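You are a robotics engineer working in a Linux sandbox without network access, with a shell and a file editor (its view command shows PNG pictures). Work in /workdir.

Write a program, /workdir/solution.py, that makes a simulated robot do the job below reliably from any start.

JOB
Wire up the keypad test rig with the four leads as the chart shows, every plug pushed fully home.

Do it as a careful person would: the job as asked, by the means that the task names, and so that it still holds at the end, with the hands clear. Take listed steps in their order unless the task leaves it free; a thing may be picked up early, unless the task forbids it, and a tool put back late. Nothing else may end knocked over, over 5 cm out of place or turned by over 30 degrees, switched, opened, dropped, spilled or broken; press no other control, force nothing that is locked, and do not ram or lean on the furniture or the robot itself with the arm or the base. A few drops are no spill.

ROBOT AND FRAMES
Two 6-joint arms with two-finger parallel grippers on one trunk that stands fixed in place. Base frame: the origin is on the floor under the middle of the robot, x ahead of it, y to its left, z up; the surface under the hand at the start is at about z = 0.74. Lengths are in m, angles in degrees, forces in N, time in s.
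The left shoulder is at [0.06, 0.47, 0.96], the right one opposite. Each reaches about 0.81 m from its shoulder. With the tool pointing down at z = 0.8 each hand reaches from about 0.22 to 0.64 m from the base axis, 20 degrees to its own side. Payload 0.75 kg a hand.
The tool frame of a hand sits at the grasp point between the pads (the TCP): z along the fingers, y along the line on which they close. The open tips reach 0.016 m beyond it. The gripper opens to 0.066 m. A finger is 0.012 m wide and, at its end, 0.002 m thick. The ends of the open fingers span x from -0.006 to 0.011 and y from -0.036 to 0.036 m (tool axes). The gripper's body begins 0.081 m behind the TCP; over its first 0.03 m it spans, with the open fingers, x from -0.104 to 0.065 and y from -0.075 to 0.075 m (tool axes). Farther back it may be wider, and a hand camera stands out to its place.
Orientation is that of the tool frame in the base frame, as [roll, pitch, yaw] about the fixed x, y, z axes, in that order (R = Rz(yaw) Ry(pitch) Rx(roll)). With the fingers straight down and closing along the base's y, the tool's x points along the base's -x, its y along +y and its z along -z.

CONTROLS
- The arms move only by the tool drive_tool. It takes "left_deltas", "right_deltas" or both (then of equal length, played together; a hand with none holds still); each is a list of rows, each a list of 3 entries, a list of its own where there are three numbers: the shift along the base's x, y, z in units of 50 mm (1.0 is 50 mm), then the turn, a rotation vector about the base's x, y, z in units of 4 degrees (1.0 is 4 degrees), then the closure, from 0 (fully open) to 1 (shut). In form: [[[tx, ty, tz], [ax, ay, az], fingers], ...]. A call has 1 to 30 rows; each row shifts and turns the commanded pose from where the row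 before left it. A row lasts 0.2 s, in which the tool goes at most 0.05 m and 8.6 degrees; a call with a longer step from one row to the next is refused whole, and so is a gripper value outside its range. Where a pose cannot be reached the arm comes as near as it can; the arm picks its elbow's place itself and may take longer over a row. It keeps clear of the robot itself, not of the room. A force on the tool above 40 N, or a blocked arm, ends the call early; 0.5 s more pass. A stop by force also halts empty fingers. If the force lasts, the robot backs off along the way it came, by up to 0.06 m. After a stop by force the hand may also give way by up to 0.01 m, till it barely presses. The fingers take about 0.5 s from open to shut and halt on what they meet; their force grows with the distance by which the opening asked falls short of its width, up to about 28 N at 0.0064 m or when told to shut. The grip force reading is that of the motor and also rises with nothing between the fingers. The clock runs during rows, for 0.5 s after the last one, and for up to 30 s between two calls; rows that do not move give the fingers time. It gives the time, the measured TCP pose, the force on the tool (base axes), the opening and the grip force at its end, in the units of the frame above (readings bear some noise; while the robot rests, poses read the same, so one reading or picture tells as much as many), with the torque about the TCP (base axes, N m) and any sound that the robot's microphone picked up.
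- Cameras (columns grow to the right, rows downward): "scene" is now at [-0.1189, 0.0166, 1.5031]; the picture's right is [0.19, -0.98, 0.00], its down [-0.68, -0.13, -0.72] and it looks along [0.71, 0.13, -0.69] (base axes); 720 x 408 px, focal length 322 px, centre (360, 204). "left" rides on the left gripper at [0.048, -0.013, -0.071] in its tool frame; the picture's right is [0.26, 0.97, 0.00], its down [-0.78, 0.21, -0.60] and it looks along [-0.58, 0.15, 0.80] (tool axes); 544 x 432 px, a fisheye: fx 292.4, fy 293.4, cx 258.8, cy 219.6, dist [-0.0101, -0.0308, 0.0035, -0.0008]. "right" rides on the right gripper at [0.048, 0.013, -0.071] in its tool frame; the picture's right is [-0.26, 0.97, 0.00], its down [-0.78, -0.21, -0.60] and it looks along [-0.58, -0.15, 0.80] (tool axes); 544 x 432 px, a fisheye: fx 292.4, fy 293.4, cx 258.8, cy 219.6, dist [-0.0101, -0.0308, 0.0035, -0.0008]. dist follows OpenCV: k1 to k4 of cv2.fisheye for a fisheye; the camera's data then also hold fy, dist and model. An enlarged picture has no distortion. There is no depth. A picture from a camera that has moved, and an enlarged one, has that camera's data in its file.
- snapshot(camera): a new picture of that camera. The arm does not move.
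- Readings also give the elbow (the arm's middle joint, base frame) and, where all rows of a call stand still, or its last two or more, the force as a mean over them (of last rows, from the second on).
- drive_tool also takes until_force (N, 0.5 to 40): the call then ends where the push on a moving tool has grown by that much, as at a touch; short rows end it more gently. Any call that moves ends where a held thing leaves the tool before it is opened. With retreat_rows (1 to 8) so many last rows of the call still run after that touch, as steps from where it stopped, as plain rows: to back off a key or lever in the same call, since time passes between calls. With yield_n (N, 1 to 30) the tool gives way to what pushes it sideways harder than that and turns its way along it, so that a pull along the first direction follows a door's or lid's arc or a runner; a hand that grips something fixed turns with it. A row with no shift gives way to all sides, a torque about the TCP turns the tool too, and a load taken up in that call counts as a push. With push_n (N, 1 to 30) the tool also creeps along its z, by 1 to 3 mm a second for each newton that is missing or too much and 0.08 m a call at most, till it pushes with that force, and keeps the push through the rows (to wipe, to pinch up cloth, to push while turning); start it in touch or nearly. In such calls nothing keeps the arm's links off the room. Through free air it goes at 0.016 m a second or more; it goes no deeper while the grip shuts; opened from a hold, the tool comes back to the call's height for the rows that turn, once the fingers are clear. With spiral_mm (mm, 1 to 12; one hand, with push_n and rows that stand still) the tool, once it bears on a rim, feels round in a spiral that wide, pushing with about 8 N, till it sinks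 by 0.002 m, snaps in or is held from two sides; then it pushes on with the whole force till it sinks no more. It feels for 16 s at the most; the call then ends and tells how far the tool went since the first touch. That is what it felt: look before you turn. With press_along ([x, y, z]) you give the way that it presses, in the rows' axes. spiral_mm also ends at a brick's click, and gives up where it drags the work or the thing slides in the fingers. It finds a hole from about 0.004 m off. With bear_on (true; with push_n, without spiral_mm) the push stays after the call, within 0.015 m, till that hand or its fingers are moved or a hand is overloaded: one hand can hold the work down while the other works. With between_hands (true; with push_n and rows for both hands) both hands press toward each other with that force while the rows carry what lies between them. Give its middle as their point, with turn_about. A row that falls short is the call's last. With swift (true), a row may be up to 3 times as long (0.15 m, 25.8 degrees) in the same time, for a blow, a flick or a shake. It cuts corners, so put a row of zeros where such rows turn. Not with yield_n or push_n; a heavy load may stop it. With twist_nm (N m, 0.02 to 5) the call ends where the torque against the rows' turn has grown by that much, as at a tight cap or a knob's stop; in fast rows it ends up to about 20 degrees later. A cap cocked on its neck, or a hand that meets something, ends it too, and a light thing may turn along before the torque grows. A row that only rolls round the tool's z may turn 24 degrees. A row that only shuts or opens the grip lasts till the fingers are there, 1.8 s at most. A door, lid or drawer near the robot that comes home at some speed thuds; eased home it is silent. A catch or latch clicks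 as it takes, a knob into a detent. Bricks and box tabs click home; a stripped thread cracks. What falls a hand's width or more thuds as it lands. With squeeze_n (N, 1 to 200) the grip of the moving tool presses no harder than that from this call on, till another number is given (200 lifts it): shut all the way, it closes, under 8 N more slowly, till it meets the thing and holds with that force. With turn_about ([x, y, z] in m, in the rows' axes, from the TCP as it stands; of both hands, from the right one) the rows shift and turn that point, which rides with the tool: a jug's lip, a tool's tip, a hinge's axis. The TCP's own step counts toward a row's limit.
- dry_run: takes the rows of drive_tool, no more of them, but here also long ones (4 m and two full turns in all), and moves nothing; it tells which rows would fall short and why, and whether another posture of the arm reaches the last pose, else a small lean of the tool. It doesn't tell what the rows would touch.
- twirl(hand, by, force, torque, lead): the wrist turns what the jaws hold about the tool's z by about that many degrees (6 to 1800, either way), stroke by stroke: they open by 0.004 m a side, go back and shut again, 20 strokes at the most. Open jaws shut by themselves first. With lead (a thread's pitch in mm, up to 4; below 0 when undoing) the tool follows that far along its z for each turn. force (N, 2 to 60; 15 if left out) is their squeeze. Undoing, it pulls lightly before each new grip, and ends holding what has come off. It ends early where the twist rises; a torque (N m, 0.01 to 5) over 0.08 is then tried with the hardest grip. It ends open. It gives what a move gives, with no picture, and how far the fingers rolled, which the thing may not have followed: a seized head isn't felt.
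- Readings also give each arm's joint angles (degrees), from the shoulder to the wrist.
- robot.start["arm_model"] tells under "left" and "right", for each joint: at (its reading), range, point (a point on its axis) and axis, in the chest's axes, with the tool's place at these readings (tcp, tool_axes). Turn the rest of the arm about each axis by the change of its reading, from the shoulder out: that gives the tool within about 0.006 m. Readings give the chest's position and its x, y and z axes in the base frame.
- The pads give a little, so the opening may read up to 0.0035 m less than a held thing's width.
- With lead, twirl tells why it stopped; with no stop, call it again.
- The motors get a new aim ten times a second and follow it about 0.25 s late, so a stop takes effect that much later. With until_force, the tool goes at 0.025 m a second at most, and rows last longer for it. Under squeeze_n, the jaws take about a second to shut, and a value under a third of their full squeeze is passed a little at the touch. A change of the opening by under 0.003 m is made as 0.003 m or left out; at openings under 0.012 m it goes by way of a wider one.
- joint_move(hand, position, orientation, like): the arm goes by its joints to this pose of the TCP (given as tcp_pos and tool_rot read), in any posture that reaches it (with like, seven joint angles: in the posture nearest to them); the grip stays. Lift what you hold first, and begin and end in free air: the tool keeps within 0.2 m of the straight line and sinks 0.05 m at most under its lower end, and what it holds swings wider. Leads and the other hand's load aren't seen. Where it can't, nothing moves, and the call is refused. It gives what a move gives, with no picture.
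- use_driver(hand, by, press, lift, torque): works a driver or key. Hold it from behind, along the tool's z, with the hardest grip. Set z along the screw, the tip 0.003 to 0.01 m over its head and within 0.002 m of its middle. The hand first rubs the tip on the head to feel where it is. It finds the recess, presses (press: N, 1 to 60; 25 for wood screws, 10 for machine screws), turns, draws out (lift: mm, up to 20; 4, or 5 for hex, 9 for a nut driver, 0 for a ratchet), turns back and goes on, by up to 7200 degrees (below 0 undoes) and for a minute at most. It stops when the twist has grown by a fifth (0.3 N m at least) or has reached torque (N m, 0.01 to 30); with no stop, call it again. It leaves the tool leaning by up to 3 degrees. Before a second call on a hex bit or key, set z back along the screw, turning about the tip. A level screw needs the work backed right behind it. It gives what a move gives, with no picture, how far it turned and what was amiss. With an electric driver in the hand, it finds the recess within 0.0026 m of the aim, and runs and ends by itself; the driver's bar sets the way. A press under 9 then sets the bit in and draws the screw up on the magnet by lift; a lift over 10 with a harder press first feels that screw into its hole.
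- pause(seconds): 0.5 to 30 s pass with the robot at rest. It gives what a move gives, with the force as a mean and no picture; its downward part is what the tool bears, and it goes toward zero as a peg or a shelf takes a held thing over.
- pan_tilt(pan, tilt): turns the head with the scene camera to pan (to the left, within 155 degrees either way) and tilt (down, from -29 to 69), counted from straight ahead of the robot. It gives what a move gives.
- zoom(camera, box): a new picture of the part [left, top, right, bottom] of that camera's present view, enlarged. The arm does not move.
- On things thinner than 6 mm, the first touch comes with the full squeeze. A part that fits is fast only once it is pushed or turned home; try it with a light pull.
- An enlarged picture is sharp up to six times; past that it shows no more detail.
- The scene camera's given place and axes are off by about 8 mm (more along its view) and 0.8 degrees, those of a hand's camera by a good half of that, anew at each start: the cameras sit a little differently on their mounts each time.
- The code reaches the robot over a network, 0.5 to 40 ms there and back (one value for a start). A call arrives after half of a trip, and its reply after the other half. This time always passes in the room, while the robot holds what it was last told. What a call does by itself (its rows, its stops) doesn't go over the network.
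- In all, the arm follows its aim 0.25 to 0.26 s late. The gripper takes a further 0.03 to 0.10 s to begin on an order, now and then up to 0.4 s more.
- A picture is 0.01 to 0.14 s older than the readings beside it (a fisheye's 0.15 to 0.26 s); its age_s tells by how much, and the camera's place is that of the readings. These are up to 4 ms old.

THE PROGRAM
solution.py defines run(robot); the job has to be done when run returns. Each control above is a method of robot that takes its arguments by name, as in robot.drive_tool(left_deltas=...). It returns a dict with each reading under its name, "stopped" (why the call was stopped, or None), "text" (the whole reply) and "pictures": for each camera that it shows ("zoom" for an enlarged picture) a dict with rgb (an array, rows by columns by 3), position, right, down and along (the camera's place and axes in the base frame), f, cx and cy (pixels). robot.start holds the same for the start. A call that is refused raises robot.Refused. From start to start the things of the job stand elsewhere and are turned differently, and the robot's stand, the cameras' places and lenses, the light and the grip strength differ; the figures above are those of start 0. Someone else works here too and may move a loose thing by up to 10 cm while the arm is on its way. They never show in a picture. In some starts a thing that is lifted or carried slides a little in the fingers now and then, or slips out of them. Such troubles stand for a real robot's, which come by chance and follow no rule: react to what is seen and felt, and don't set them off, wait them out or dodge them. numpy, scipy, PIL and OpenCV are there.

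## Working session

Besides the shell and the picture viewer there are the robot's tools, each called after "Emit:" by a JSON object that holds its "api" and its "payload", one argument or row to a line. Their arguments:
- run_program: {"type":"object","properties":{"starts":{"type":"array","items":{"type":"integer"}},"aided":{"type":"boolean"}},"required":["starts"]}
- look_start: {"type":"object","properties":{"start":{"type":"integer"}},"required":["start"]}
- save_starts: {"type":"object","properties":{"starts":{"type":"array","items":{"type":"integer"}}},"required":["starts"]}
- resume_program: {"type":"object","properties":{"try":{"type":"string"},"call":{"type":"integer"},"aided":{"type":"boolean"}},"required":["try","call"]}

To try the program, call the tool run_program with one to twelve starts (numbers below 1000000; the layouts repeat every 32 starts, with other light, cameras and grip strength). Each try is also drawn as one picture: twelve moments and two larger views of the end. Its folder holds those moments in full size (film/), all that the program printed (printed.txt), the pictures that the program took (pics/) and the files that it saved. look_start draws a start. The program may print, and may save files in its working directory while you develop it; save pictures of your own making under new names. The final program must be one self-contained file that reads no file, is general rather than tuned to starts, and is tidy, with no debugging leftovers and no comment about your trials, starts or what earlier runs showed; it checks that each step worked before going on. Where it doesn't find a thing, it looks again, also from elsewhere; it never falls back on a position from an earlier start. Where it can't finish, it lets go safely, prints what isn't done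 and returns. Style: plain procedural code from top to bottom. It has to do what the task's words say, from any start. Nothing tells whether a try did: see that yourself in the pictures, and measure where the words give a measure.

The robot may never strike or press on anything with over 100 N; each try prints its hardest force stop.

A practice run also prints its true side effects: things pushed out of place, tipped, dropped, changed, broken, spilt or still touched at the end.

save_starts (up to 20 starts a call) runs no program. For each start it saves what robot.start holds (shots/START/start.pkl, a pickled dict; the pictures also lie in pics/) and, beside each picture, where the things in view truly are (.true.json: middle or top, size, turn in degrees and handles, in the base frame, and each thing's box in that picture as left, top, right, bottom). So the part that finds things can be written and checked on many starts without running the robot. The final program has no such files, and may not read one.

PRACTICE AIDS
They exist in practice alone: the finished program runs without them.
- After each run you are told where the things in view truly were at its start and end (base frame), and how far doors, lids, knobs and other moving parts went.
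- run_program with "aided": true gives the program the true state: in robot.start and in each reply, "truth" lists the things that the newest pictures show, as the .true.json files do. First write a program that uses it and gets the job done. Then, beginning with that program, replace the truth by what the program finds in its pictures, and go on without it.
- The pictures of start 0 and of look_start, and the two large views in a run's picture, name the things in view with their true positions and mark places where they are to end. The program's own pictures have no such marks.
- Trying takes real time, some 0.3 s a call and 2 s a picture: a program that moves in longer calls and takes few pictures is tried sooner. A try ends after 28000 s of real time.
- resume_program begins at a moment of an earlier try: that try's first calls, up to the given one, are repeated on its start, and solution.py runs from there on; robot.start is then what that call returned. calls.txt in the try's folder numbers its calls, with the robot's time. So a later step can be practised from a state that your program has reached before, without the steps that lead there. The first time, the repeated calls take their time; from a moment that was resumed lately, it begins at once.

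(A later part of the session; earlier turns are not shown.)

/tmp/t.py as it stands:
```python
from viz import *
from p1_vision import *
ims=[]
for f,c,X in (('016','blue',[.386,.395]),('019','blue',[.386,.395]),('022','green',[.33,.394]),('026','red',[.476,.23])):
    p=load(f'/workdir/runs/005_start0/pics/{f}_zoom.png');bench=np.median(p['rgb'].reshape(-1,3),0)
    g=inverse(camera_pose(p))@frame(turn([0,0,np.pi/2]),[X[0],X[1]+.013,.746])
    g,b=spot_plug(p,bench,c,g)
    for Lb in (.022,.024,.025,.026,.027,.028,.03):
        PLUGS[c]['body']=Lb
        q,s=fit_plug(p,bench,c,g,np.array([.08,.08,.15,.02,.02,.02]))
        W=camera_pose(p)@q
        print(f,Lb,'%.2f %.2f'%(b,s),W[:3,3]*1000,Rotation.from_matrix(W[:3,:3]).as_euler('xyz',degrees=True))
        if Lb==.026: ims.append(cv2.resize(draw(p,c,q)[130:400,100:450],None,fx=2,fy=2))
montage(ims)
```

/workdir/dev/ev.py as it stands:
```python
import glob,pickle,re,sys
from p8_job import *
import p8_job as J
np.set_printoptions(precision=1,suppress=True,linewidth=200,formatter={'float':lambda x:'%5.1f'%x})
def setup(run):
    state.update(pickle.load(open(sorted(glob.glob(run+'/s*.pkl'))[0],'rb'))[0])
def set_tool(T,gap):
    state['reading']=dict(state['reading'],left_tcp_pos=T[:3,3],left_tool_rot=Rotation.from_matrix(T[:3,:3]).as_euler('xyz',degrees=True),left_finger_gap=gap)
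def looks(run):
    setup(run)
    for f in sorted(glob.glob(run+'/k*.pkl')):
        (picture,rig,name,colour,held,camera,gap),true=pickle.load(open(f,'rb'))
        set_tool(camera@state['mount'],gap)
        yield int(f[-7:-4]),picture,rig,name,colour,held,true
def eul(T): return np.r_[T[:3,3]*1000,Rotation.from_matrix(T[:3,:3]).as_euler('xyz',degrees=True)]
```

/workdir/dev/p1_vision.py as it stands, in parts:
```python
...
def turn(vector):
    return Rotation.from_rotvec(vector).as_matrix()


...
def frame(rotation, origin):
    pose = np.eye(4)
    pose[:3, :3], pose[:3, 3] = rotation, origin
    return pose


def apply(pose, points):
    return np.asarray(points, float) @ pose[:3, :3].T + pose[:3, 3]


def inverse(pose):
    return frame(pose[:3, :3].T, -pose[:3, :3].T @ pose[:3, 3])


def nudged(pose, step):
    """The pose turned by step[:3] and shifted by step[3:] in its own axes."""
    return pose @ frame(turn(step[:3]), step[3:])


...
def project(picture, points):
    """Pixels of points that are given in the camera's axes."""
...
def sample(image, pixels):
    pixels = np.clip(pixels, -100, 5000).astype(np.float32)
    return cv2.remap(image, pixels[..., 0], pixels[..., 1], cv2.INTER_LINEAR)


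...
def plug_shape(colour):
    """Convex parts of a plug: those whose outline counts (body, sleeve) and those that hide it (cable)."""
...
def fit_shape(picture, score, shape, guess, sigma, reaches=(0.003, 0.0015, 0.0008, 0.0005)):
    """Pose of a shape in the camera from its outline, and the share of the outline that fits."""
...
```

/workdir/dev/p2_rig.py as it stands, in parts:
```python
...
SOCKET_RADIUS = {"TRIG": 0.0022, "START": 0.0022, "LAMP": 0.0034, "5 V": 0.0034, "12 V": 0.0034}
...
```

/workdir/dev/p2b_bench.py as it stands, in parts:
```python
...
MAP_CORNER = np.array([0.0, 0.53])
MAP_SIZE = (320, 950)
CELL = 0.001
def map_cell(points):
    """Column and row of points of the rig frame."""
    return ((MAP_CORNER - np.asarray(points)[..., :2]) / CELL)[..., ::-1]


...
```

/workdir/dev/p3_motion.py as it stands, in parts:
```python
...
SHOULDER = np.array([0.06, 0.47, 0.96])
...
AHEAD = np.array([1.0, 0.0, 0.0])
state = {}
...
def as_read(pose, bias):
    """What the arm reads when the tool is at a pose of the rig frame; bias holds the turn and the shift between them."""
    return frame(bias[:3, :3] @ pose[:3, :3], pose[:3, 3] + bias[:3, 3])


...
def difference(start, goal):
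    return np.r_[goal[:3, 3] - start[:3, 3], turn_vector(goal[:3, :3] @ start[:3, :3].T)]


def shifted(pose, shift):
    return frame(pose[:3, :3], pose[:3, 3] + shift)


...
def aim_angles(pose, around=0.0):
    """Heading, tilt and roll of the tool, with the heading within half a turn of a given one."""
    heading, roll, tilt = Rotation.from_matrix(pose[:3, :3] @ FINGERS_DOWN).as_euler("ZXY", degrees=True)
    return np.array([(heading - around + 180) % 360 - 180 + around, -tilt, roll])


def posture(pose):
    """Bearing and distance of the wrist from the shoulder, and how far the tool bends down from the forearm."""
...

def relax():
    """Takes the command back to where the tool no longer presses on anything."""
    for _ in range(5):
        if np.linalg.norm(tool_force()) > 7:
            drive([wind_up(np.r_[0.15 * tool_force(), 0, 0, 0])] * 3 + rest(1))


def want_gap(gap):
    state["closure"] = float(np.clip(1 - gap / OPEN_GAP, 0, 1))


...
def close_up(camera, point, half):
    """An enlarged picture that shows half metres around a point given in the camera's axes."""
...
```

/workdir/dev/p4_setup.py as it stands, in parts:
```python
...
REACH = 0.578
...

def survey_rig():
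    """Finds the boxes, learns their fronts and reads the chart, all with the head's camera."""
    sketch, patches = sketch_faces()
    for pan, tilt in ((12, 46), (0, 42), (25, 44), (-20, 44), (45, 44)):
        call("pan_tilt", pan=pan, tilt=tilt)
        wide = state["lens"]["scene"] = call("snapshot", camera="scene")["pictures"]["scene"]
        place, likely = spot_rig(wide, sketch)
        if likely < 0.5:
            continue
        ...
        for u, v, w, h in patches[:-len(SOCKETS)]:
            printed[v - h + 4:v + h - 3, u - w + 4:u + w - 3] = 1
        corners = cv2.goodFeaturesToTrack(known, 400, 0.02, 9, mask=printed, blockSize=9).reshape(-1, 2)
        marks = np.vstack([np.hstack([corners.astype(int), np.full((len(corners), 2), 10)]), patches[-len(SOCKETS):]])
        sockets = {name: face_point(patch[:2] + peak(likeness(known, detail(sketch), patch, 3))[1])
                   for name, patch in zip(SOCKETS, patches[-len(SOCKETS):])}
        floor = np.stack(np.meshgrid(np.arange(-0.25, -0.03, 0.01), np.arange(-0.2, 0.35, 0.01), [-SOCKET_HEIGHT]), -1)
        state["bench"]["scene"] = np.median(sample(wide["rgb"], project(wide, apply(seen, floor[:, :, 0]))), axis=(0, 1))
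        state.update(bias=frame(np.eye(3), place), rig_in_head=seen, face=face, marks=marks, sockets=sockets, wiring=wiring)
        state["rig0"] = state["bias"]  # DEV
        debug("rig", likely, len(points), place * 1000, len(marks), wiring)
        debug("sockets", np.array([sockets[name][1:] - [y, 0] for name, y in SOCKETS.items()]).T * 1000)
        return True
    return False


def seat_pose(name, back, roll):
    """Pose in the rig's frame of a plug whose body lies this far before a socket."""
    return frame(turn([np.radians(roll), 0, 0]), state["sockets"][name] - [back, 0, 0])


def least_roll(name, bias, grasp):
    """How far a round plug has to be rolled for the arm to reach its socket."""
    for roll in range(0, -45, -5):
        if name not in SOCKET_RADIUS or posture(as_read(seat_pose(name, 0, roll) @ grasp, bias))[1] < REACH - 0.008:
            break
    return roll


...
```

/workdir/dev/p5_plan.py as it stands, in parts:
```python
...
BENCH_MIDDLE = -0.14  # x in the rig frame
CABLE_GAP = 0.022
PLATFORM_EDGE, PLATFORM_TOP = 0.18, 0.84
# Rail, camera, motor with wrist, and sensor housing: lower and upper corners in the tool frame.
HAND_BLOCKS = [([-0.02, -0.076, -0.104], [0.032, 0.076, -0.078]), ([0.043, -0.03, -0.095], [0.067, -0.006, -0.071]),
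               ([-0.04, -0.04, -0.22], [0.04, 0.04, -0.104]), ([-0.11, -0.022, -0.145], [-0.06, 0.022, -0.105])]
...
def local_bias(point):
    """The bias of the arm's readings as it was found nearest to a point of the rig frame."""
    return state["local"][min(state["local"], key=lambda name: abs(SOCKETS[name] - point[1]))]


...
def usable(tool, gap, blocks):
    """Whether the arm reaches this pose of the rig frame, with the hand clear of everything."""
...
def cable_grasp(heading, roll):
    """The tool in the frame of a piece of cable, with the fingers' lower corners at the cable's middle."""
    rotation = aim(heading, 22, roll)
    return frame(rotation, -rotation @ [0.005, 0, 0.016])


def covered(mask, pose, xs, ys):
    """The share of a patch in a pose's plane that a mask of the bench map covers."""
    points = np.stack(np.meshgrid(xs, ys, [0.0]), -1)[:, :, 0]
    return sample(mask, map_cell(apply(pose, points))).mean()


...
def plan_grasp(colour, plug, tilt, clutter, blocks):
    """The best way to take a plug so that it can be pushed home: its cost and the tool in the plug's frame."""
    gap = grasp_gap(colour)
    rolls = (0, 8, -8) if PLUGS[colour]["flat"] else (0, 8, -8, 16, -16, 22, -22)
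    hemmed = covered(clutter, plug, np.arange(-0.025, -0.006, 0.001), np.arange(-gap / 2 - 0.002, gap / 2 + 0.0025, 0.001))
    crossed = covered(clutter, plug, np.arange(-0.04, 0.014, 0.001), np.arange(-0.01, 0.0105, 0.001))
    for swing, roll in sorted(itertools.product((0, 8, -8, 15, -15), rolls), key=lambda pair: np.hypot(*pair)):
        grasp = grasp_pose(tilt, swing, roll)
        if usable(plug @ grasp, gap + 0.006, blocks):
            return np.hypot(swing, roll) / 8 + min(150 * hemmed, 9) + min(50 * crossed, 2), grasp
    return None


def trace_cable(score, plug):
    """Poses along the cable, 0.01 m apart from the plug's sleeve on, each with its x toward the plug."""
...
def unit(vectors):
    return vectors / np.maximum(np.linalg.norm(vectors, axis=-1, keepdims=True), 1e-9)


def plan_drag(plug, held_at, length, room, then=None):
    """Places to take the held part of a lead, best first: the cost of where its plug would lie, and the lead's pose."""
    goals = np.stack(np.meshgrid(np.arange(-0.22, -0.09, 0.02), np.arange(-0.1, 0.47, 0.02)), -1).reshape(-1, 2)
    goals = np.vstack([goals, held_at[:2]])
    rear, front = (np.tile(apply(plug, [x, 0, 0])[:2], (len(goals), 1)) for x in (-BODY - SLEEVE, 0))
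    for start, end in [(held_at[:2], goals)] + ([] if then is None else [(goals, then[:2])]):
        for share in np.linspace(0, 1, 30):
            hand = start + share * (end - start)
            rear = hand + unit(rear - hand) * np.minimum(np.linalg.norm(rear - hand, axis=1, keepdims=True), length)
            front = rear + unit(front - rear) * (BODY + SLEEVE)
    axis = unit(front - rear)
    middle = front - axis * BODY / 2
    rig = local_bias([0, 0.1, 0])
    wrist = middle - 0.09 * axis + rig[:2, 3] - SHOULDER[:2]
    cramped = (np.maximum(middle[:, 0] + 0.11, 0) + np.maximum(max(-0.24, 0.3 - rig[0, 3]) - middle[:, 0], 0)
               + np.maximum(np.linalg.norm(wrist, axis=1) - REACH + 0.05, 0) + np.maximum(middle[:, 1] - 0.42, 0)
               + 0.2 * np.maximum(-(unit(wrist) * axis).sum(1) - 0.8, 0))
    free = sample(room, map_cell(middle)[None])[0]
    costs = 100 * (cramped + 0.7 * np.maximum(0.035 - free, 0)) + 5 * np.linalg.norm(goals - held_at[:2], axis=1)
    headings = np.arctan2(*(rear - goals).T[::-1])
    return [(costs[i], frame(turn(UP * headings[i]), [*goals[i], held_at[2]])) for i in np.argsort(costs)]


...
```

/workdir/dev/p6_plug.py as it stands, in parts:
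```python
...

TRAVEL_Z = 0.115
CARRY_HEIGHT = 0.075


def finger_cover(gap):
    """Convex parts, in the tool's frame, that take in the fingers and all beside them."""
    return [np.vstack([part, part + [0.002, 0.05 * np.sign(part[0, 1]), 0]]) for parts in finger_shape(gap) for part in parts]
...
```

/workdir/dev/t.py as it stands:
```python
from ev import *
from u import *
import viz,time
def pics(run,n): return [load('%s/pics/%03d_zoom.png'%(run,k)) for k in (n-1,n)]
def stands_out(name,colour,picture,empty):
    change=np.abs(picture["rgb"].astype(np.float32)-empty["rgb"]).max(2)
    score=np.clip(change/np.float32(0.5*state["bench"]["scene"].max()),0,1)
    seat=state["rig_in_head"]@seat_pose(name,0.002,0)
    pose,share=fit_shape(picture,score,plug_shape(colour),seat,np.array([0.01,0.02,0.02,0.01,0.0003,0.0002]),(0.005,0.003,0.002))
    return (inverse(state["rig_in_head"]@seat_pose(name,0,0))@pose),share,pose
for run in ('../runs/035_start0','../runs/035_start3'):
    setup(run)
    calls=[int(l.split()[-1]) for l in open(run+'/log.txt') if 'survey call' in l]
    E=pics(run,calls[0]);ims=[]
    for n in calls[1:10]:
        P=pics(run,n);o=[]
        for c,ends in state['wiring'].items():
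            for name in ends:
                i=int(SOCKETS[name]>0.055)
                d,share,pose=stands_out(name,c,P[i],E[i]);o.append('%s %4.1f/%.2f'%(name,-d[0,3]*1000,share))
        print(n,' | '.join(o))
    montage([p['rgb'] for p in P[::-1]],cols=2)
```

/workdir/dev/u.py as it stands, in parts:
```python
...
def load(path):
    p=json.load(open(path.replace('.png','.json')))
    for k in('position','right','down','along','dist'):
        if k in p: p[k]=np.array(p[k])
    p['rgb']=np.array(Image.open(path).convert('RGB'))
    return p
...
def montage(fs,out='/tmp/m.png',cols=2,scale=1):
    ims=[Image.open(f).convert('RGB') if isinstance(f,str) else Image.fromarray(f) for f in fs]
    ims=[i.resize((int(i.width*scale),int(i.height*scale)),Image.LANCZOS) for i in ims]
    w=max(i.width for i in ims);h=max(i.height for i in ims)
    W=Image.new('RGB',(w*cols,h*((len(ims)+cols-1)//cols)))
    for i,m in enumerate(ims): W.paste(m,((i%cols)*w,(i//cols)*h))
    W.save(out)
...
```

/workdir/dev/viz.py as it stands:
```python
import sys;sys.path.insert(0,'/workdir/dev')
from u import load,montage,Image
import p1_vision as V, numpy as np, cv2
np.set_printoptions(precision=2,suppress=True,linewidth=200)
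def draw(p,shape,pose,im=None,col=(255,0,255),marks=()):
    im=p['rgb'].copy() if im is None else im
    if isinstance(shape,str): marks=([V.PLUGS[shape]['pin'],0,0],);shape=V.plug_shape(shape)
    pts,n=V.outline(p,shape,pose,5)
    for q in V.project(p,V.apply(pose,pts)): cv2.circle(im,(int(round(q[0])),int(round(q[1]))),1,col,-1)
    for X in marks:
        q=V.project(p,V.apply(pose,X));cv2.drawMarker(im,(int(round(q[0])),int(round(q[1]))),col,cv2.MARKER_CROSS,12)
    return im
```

```bash
cd /workdir/dev; cat >> u.py <<'E'
def pic_of(run,call):
    import glob
    calls=[int(l.split()[0]) for l in open(run+'/calls.txt') if l.split()[-1]=='zoom']
    return load(sorted(glob.glob(run+'/pics/*_zoom.png'),key=lambda f:int(f.split('/')[-1].split('_')[0]))[calls.index(call)])
E
sed -i "s|^def pics.*|def pics(run,n): return [pic_of(run,k) for k in (n-1,n)]|" t.py; time python3 t.py
```

```text
97 LAMP  2.0/0.00 | 5 V  2.0/0.00 | C  2.0/0.00 | ROWS  2.0/0.00 | TRIG  2.0/0.00 | START  2.0/0.00 | A  0.2/1.00 | COLS  2.0/0.00
149 LAMP  2.0/0.00 | 5 V  2.0/0.00 | C  2.0/0.00 | ROWS  2.0/0.00 | TRIG  2.0/0.00 | START  2.0/0.00 | A  0.1/1.00 | COLS -0.8/0.49
202 LAMP  2.0/0.00 | 5 V  2.0/0.00 | C  2.0/0.00 | ROWS  0.2/1.00 | TRIG  2.0/0.00 | START  2.0/0.00 | A  0.2/1.00 | COLS -0.6/0.49
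221 LAMP  2.0/0.00 | 5 V  2.0/0.00 | C  2.0/0.00 | ROWS  0.2/1.00 | TRIG  2.0/0.00 | START  2.0/0.00 | A -0.0/1.00 | COLS -0.6/0.49
270 LAMP  2.0/0.00 | 5 V  2.0/0.00 | C  0.2/0.98 | ROWS  0.1/1.00 | TRIG  2.0/0.00 | START  2.0/0.00 | A  0.1/1.00 | COLS -0.6/0.49
335 LAMP  2.0/0.00 | 5 V -0.1/1.00 | C  0.1/1.00 | ROWS  0.1/1.00 | TRIG  2.0/0.00 | START  2.0/0.00 | A  0.2/1.00 | COLS -1.3/0.49
451 LAMP -0.2/1.00 | 5 V -0.1/1.00 | C  0.2/0.98 | ROWS  0.1/1.00 | TRIG  2.0/0.00 | START  2.0/0.00 | A  0.1/1.00 | COLS -1.0/0.51
501 LAMP -0.2/1.00 | 5 V -0.1/1.00 | C  0.1/0.98 | ROWS  0.1/1.00 | TRIG -0.5/1.00 | START  2.0/0.00 | A  0.1/1.00 | COLS -1.1/0.49
555 LAMP -0.2/1.00 | 5 V -0.2/1.00 | C  0.1/1.00 | ROWS  0.1/1.00 | TRIG -0.4/0.98 | START -1.8/0.58 | A  0.1/1.00 | COLS -0.9/0.49
103 LAMP  2.0/0.00 | 5 V  2.0/0.00 | C  2.0/0.00 | ROWS  2.0/0.00 | TRIG -0.6/1.00 | START  2.0/0.00 | A  2.0/0.00 | COLS  2.0/0.00
155 LAMP  2.0/0.00 | 5 V  2.0/0.00 | C  2.0/0.00 | ROWS  2.0/0.00 | TRIG -0.5/1.00 | START -4.6/0.62 | A  2.0/0.00 | COLS  2.0/0.00
207 LAMP -0.3/1.00 | 5 V  2.0/0.00 | C  2.0/0.00 | ROWS  2.0/0.00 | TRIG -0.4/1.00 | START -6.4/0.55 | A  2.0/0.00 | COLS  2.0/0.00
260 LAMP -0.3/1.00 | 5 V -0.3/0.97 | C  2.0/0.00 | ROWS  2.0/0.00 | TRIG -0.5/1.00 | START -6.6/0.47 | A  2.0/0.00 | COLS  2.0/0.00
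311 LAMP -0.3/1.00 | 5 V -0.3/0.97 | C  2.0/0.00 | ROWS  0.0/1.00 | TRIG -0.4/1.00 | START -6.4/0.50 | A  2.0/0.00 | COLS  2.0/0.00
328 LAMP -0.3/1.00 | 5 V -0.3/0.97 | C  2.0/0.00 | ROWS  0.0/1.00 | TRIG -0.5/1.00 | START -6.1/0.55 | A  2.0/0.00 | COLS  2.0/0.00
347 LAMP -0.3/1.00 | 5 V -0.3/1.00 | C  2.0/0.00 | ROWS  0.0/1.00 | TRIG -0.4/1.00 | START -6.5/0.47 | A  2.0/0.00 | COLS  2.0/0.00
371 LAMP -0.3/1.00 | 5 V -0.3/0.93 | C  2.0/0.00 | ROWS  0.0/1.00 | TRIG -0.5/1.00 | START -6.2/0.53 | A  2.0/0.00 | COLS  2.0/0.00
424 LAMP -0.3/1.00 | 5 V -0.3/0.97 | C  2.0/0.00 | ROWS  0.0/1.00 | TRIG -0.4/1.00 | START -6.4/0.55 | A  2.0/0.00 | COLS -1.3/0.48
real	0m5.064s
user	0m4.801s
sys	0m0.364s
```

```bash
cd /workdir/dev; cat > t2.py <<'E'
exec(open('t.py').read().split('for run in')[0])
ims=[]
for run,n in (('../runs/035_start0',555),('../runs/035_start3',424)):
    setup(run);E=pics(run,46);P=pics(run,n)
    for name,c in (('COLS','blue'),('START','green')):
        d,share,pose=stands_out(name,c,P[0],E[0])
        u,v=project(P[0],pose[:3,3]).astype(int)
        ch=np.clip(np.abs(P[0]['rgb'].astype(int)-E[0]['rgb'])*3,0,255).astype(np.uint8)
        for im in (E[0]['rgb'],P[0]['rgb'],ch,viz.draw(P[0],c,pose)):
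            ims.append(cv2.resize(im[max(v-30,0):v+60,u-40:u+40],None,fx=4,fy=4,interpolation=cv2.INTER_CUBIC))
        print(u,v)
montage(ims,cols=4)
E
python3 t2.py
```

```text
141 -4
198 3
159 -5
215 -1
```

View /tmp/m.png

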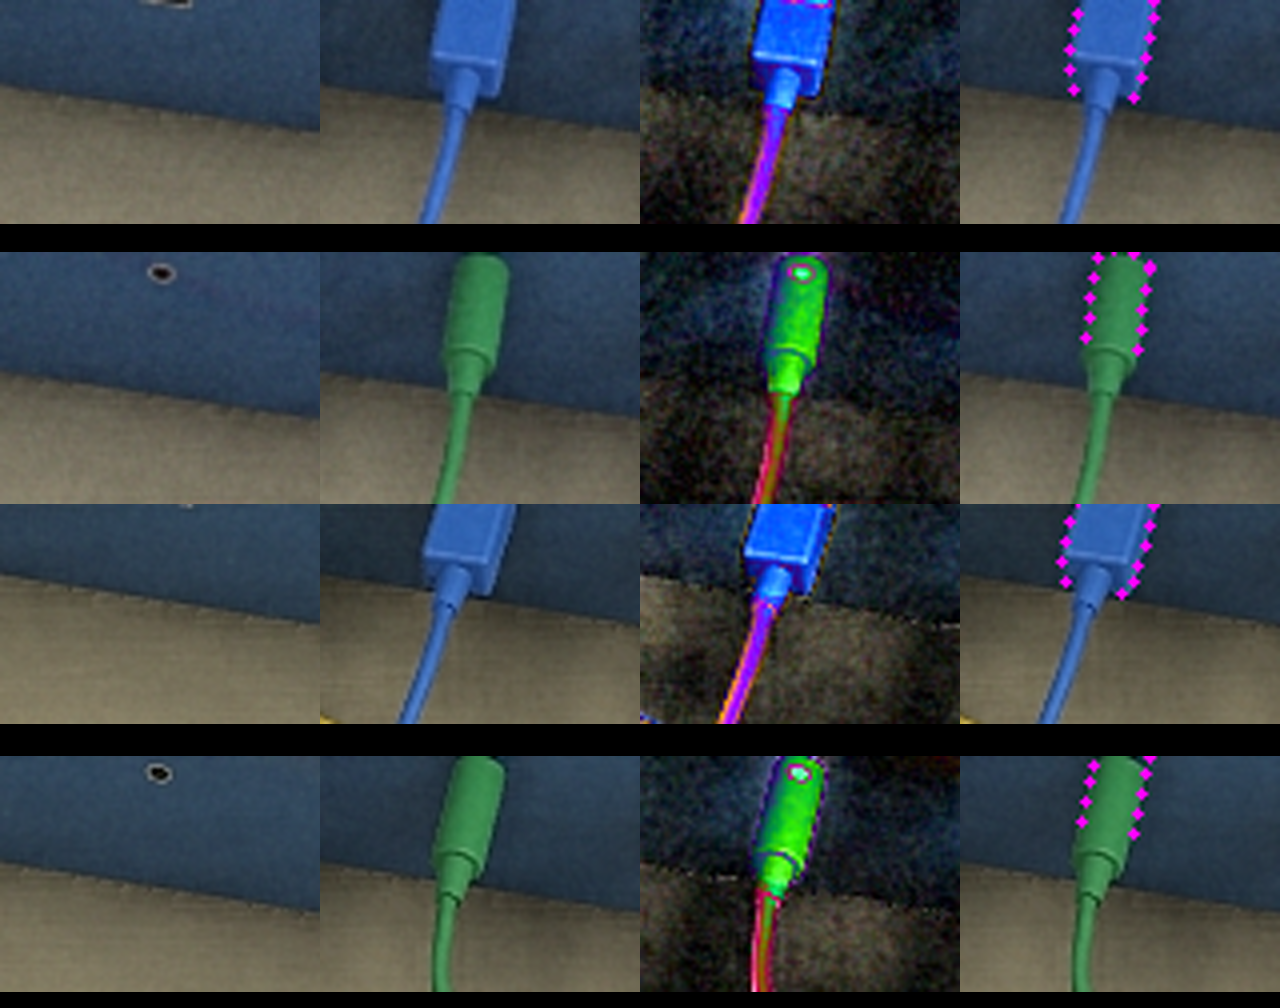

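```bash
cd /workdir/dev; mkdir -p old3; cp p*.py old3/; python3 - <<'E'
import re
def sub(f,a,b,n=1):
    s=open(f).read(); assert s.count(a)>=1,(f,a); open(f,'w').write(s.replace(a,b) if n==0 else s.replace(a,b,n))
sub('p2b_bench.py','MAP_SIZE = (320, 950)','MAP_SIZE = (345, 950)')
s=open('p3_motion.py').read()
s=s[:s.index('def relax():')]+s[s.index('def want_gap'):]
open('p3_motion.py','w').write(s)
sub('p4_setup.py','''    """How far a round plug has to be rolled for the arm to reach its socket."""
    for roll in range(0, -45, -5):
        if name not in SOCKET_RADIUS or posture(as_read(seat_pose(name, 0, roll) @ grasp, bias))[1] < REACH - 0.008:
            break
    return roll
''','''    """How far to roll a round plug for the arm to reach its socket with neither elbow nor wrist stretched."""
    for roll in range(0, -50, -5):
        distance = posture(as_read(seat_pose(name, 0, roll) @ grasp, bias))[1]
        next_bend = posture(as_read(seat_pose(name, 0.05, roll - 5) @ grasp, bias))[2]
        if name not in SOCKET_RADIUS or distance < REACH - 0.033 or (next_bend < 11 and distance < REACH):
            break
    return roll
''')
sub('p4_setup.py','''def survey_rig():''','''def boxes_picture(rig):
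    return close_up("scene", apply(rig, [-0.02, 0.08, 0]), 0.18)


def survey_rig():''')
sub('p4_setup.py','''marks=marks, sockets=sockets, wiring=wiring)''','''marks=marks, sockets=sockets, wiring=wiring,
                     empty=boxes_picture(seen)["rgb"])''')
E
cat > p5_new.txt <<'E'
def plan_drag(plug, held_at, length, room, then=None):
    """Places to take the held part of a lead, best first: the cost of where its plug would lie, and the lead's pose."""
    goals = np.stack(np.meshgrid(np.arange(-0.22, -0.09, 0.02), np.arange(-0.2, 0.47, 0.02)), -1).reshape(-1, 2)
    goals = np.vstack([goals, held_at[:2]])
    rear, front = (np.tile(apply(plug, [x, 0, 0])[:2], (len(goals), 1)) for x in (-BODY - SLEEVE, 0))
    for start, end in [(held_at[:2], goals)] + ([] if then is None else [(goals, then[:2])]):
        for share in np.linspace(0, 1, 30):
            hand = start + share * (end - start)
            rear = hand + unit(rear - hand) * np.minimum(np.linalg.norm(rear - hand, axis=1, keepdims=True), length)
            front = rear + unit(front - rear) * (BODY + SLEEVE)
    axis = unit(front - rear)
    middle = front - axis * BODY / 2
    rig = local_bias([0, 0.1, 0])
    wrist = middle - 0.09 * axis + rig[:2, 3] - SHOULDER[:2]
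    cramped = (np.maximum(middle[:, 0] + 0.11, 0) + np.maximum(max(-0.24, 0.3 - rig[0, 3]) - middle[:, 0], 0)
               + np.maximum(np.linalg.norm(wrist, axis=1) - REACH + 0.05, 0) + np.maximum(middle[:, 1] - 0.42, 0)
               + 0.2 * np.maximum(-(unit(wrist) * axis).sum(1) - 0.8, 0))
    free = sample(room, map_cell(middle)[None])[0]
    costs = 100 * (cramped + 0.7 * np.maximum(0.035 - free, 0)) + 5 * np.linalg.norm(goals - held_at[:2], axis=1)
    headings = np.arctan2(*(rear - goals).T[::-1])
    return [(costs[i], frame(turn(UP * headings[i]), [*goals[i], held_at[2]])) for i in np.argsort(costs)]


def plan_draw(colour, name, plug, grasp, far_plug, room, blocks):
    """Where to take a plug on the way to its socket so that the lead's other plug comes to lie well: cost, tool pose."""
    rear = apply(plug, [-BODY - SLEEVE, 0, 0])
    for cost, goal in plan_drag(far_plug, rear, PLUGS[colour]["cable"] - 0.02, room, state["sockets"][name] - 0.09 * AHEAD):
        tool = shifted(plug @ grasp, goal[:3, 3] - rear + CARRY_HEIGHT * UP)
        if usable(tool, 0.016, blocks):
            return cost, tool
    return 10, None


def tried(colour, kind, pose):
    """How often the same thing was tried at this place before."""
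    return sum((colour, kind) == (c, k) and np.linalg.norm(pose[:3, 3] - place) < 0.025 for c, k, place in state["tried"])


def plan_pinch(cable, clutter, blocks):
    """The best way to pinch a piece of cable: cost, the tool in the cable's frame, and the opening of the fingers."""
    ways = itertools.product((0, 180), (0, 20, -20, 40, -40), (0, 12, -12, 22, -22))
    for end, swing, roll in sorted(ways, key=lambda way: np.hypot(way[1], 2.5 * way[2])):
        gap = CABLE_GAP + 0.00025 * abs(swing)
        grasp = cable_grasp(end + swing, roll)
        between = nudged(cable, [0, 0, np.radians(swing), 0, 0, 0])
        if (covered(clutter, between, np.arange(-0.008, 0.0085, 0.001), np.linspace(-1, 1, 35) * (gap / 2 + 0.003)) < 0.005
                and usable(cable @ grasp, gap, blocks)):
            return np.hypot(swing, 2.5 * roll) / 20, grasp, gap
    return None


def plan_tug(colour, plug, score, clutter, room, blocks):
    """The best way to pull a plug free by its cable: cost, the cable's pose, how to pinch it, and the tool's goal."""
    anchors = [state["sockets"][name] for name in state["wiring"][colour] if name in state["seated"]]
    plans = []
    for count, cable in list(enumerate(trace_cable(score, plug), 1))[1::2]:
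        length = 0.01 * count
        spare = PLUGS[colour]["cable"] - length
        pinch = plan_pinch(cable, clutter, blocks) if spare > 0.12 else None
        if pinch is None:
            continue
        effort, grasp, gap = pinch
        level = cable_grasp(180 * round(aim_angles(grasp)[0] / 180), 0)
        for cost, goal in plan_drag(plug, cable[:3, 3], length, room)[:80]:
            slack = all(np.linalg.norm(goal[:3, 3] - anchor) < spare - 0.04 for anchor in anchors)
            if not (slack and 0.035 < np.linalg.norm(difference(cable, goal)[:3]) < (0.14 if anchors else 0.25)):
                continue
            tools = [tool for tool in (goal @ level, goal @ grasp, frame(cable[:3, :3], goal[:3, 3]) @ grasp)
                     if usable(tool, gap, blocks)]
            if tools:
                plans.append((cost + effort + 4 * length + 8 * tried(colour, "cable", cable), cable, grasp, gap, tools[0]))
                break
    return min(plans, key=lambda plan: plan[0], default=None)
E
python3 - <<'E'
s=open('/workdir/dev/p5_plan.py').read()
s=s[:s.index('def plan_drag')]+open('/workdir/dev/p5_new.txt').read()
s=s.replace('CABLE_GAP = 0.022\n','CABLE_GAP = 0.022\nTRAVEL_Z = 0.115\nCARRY_HEIGHT = 0.075\n')
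s=s.replace('rolls = (0, 8, -8) if PLUGS[colour]["flat"] else (0, 8, -8, 16, -16, 22, -22)','rolls = (0, 8, -8, 16, -16) + (() if PLUGS[colour]["flat"] else (22, -22))')
open('/workdir/dev/p5_plan.py','w').write(s)
s=open('/workdir/dev/p6_plug.py').read()
s=s.replace('\nTRAVEL_Z = 0.115\nCARRY_HEIGHT = 0.075\n\n\n','\n')
s+='''

def stands_out(picture, name, colour):
    """How far a plug's body stands off its socket, by what has changed in the head's picture; None if it is gone."""
    change = np.abs(picture["rgb"].astype(np.float32) - state["empty"]).max(2)
    score = np.clip(change / np.float32(0.5 * state["bench"]["scene"].max()), 0, 1)
    rig = state["rig_in_head"]
    fits = [fit_shape(picture, score, plug_shape(colour), rig @ seat_pose(name, back, 0),
                      np.array([0.01, 0.02, 0.02, 0.01, 0.0003, 0.0002]), (0.005, 0.003, 0.002)) for back in (0.002, 0.008)]
    pose, share = max(fits, key=lambda fit: fit[1])
    return -(inverse(rig) @ pose)[0, 3] if share > 0.6 else None
'''
open('/workdir/dev/p6_plug.py','w').write(s)
E
rm p5_new.txt; head -8 p6_plug.py
```

```text
from p5_plan import *


def finger_cover(gap):
    """Convex parts, in the tool's frame, that take in the fingers and all beside them."""
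    return [np.vstack([part, part + [0.002, 0.05 * np.sign(part[0, 1]), 0]]) for parts in finger_shape(gap) for part in parts]
```

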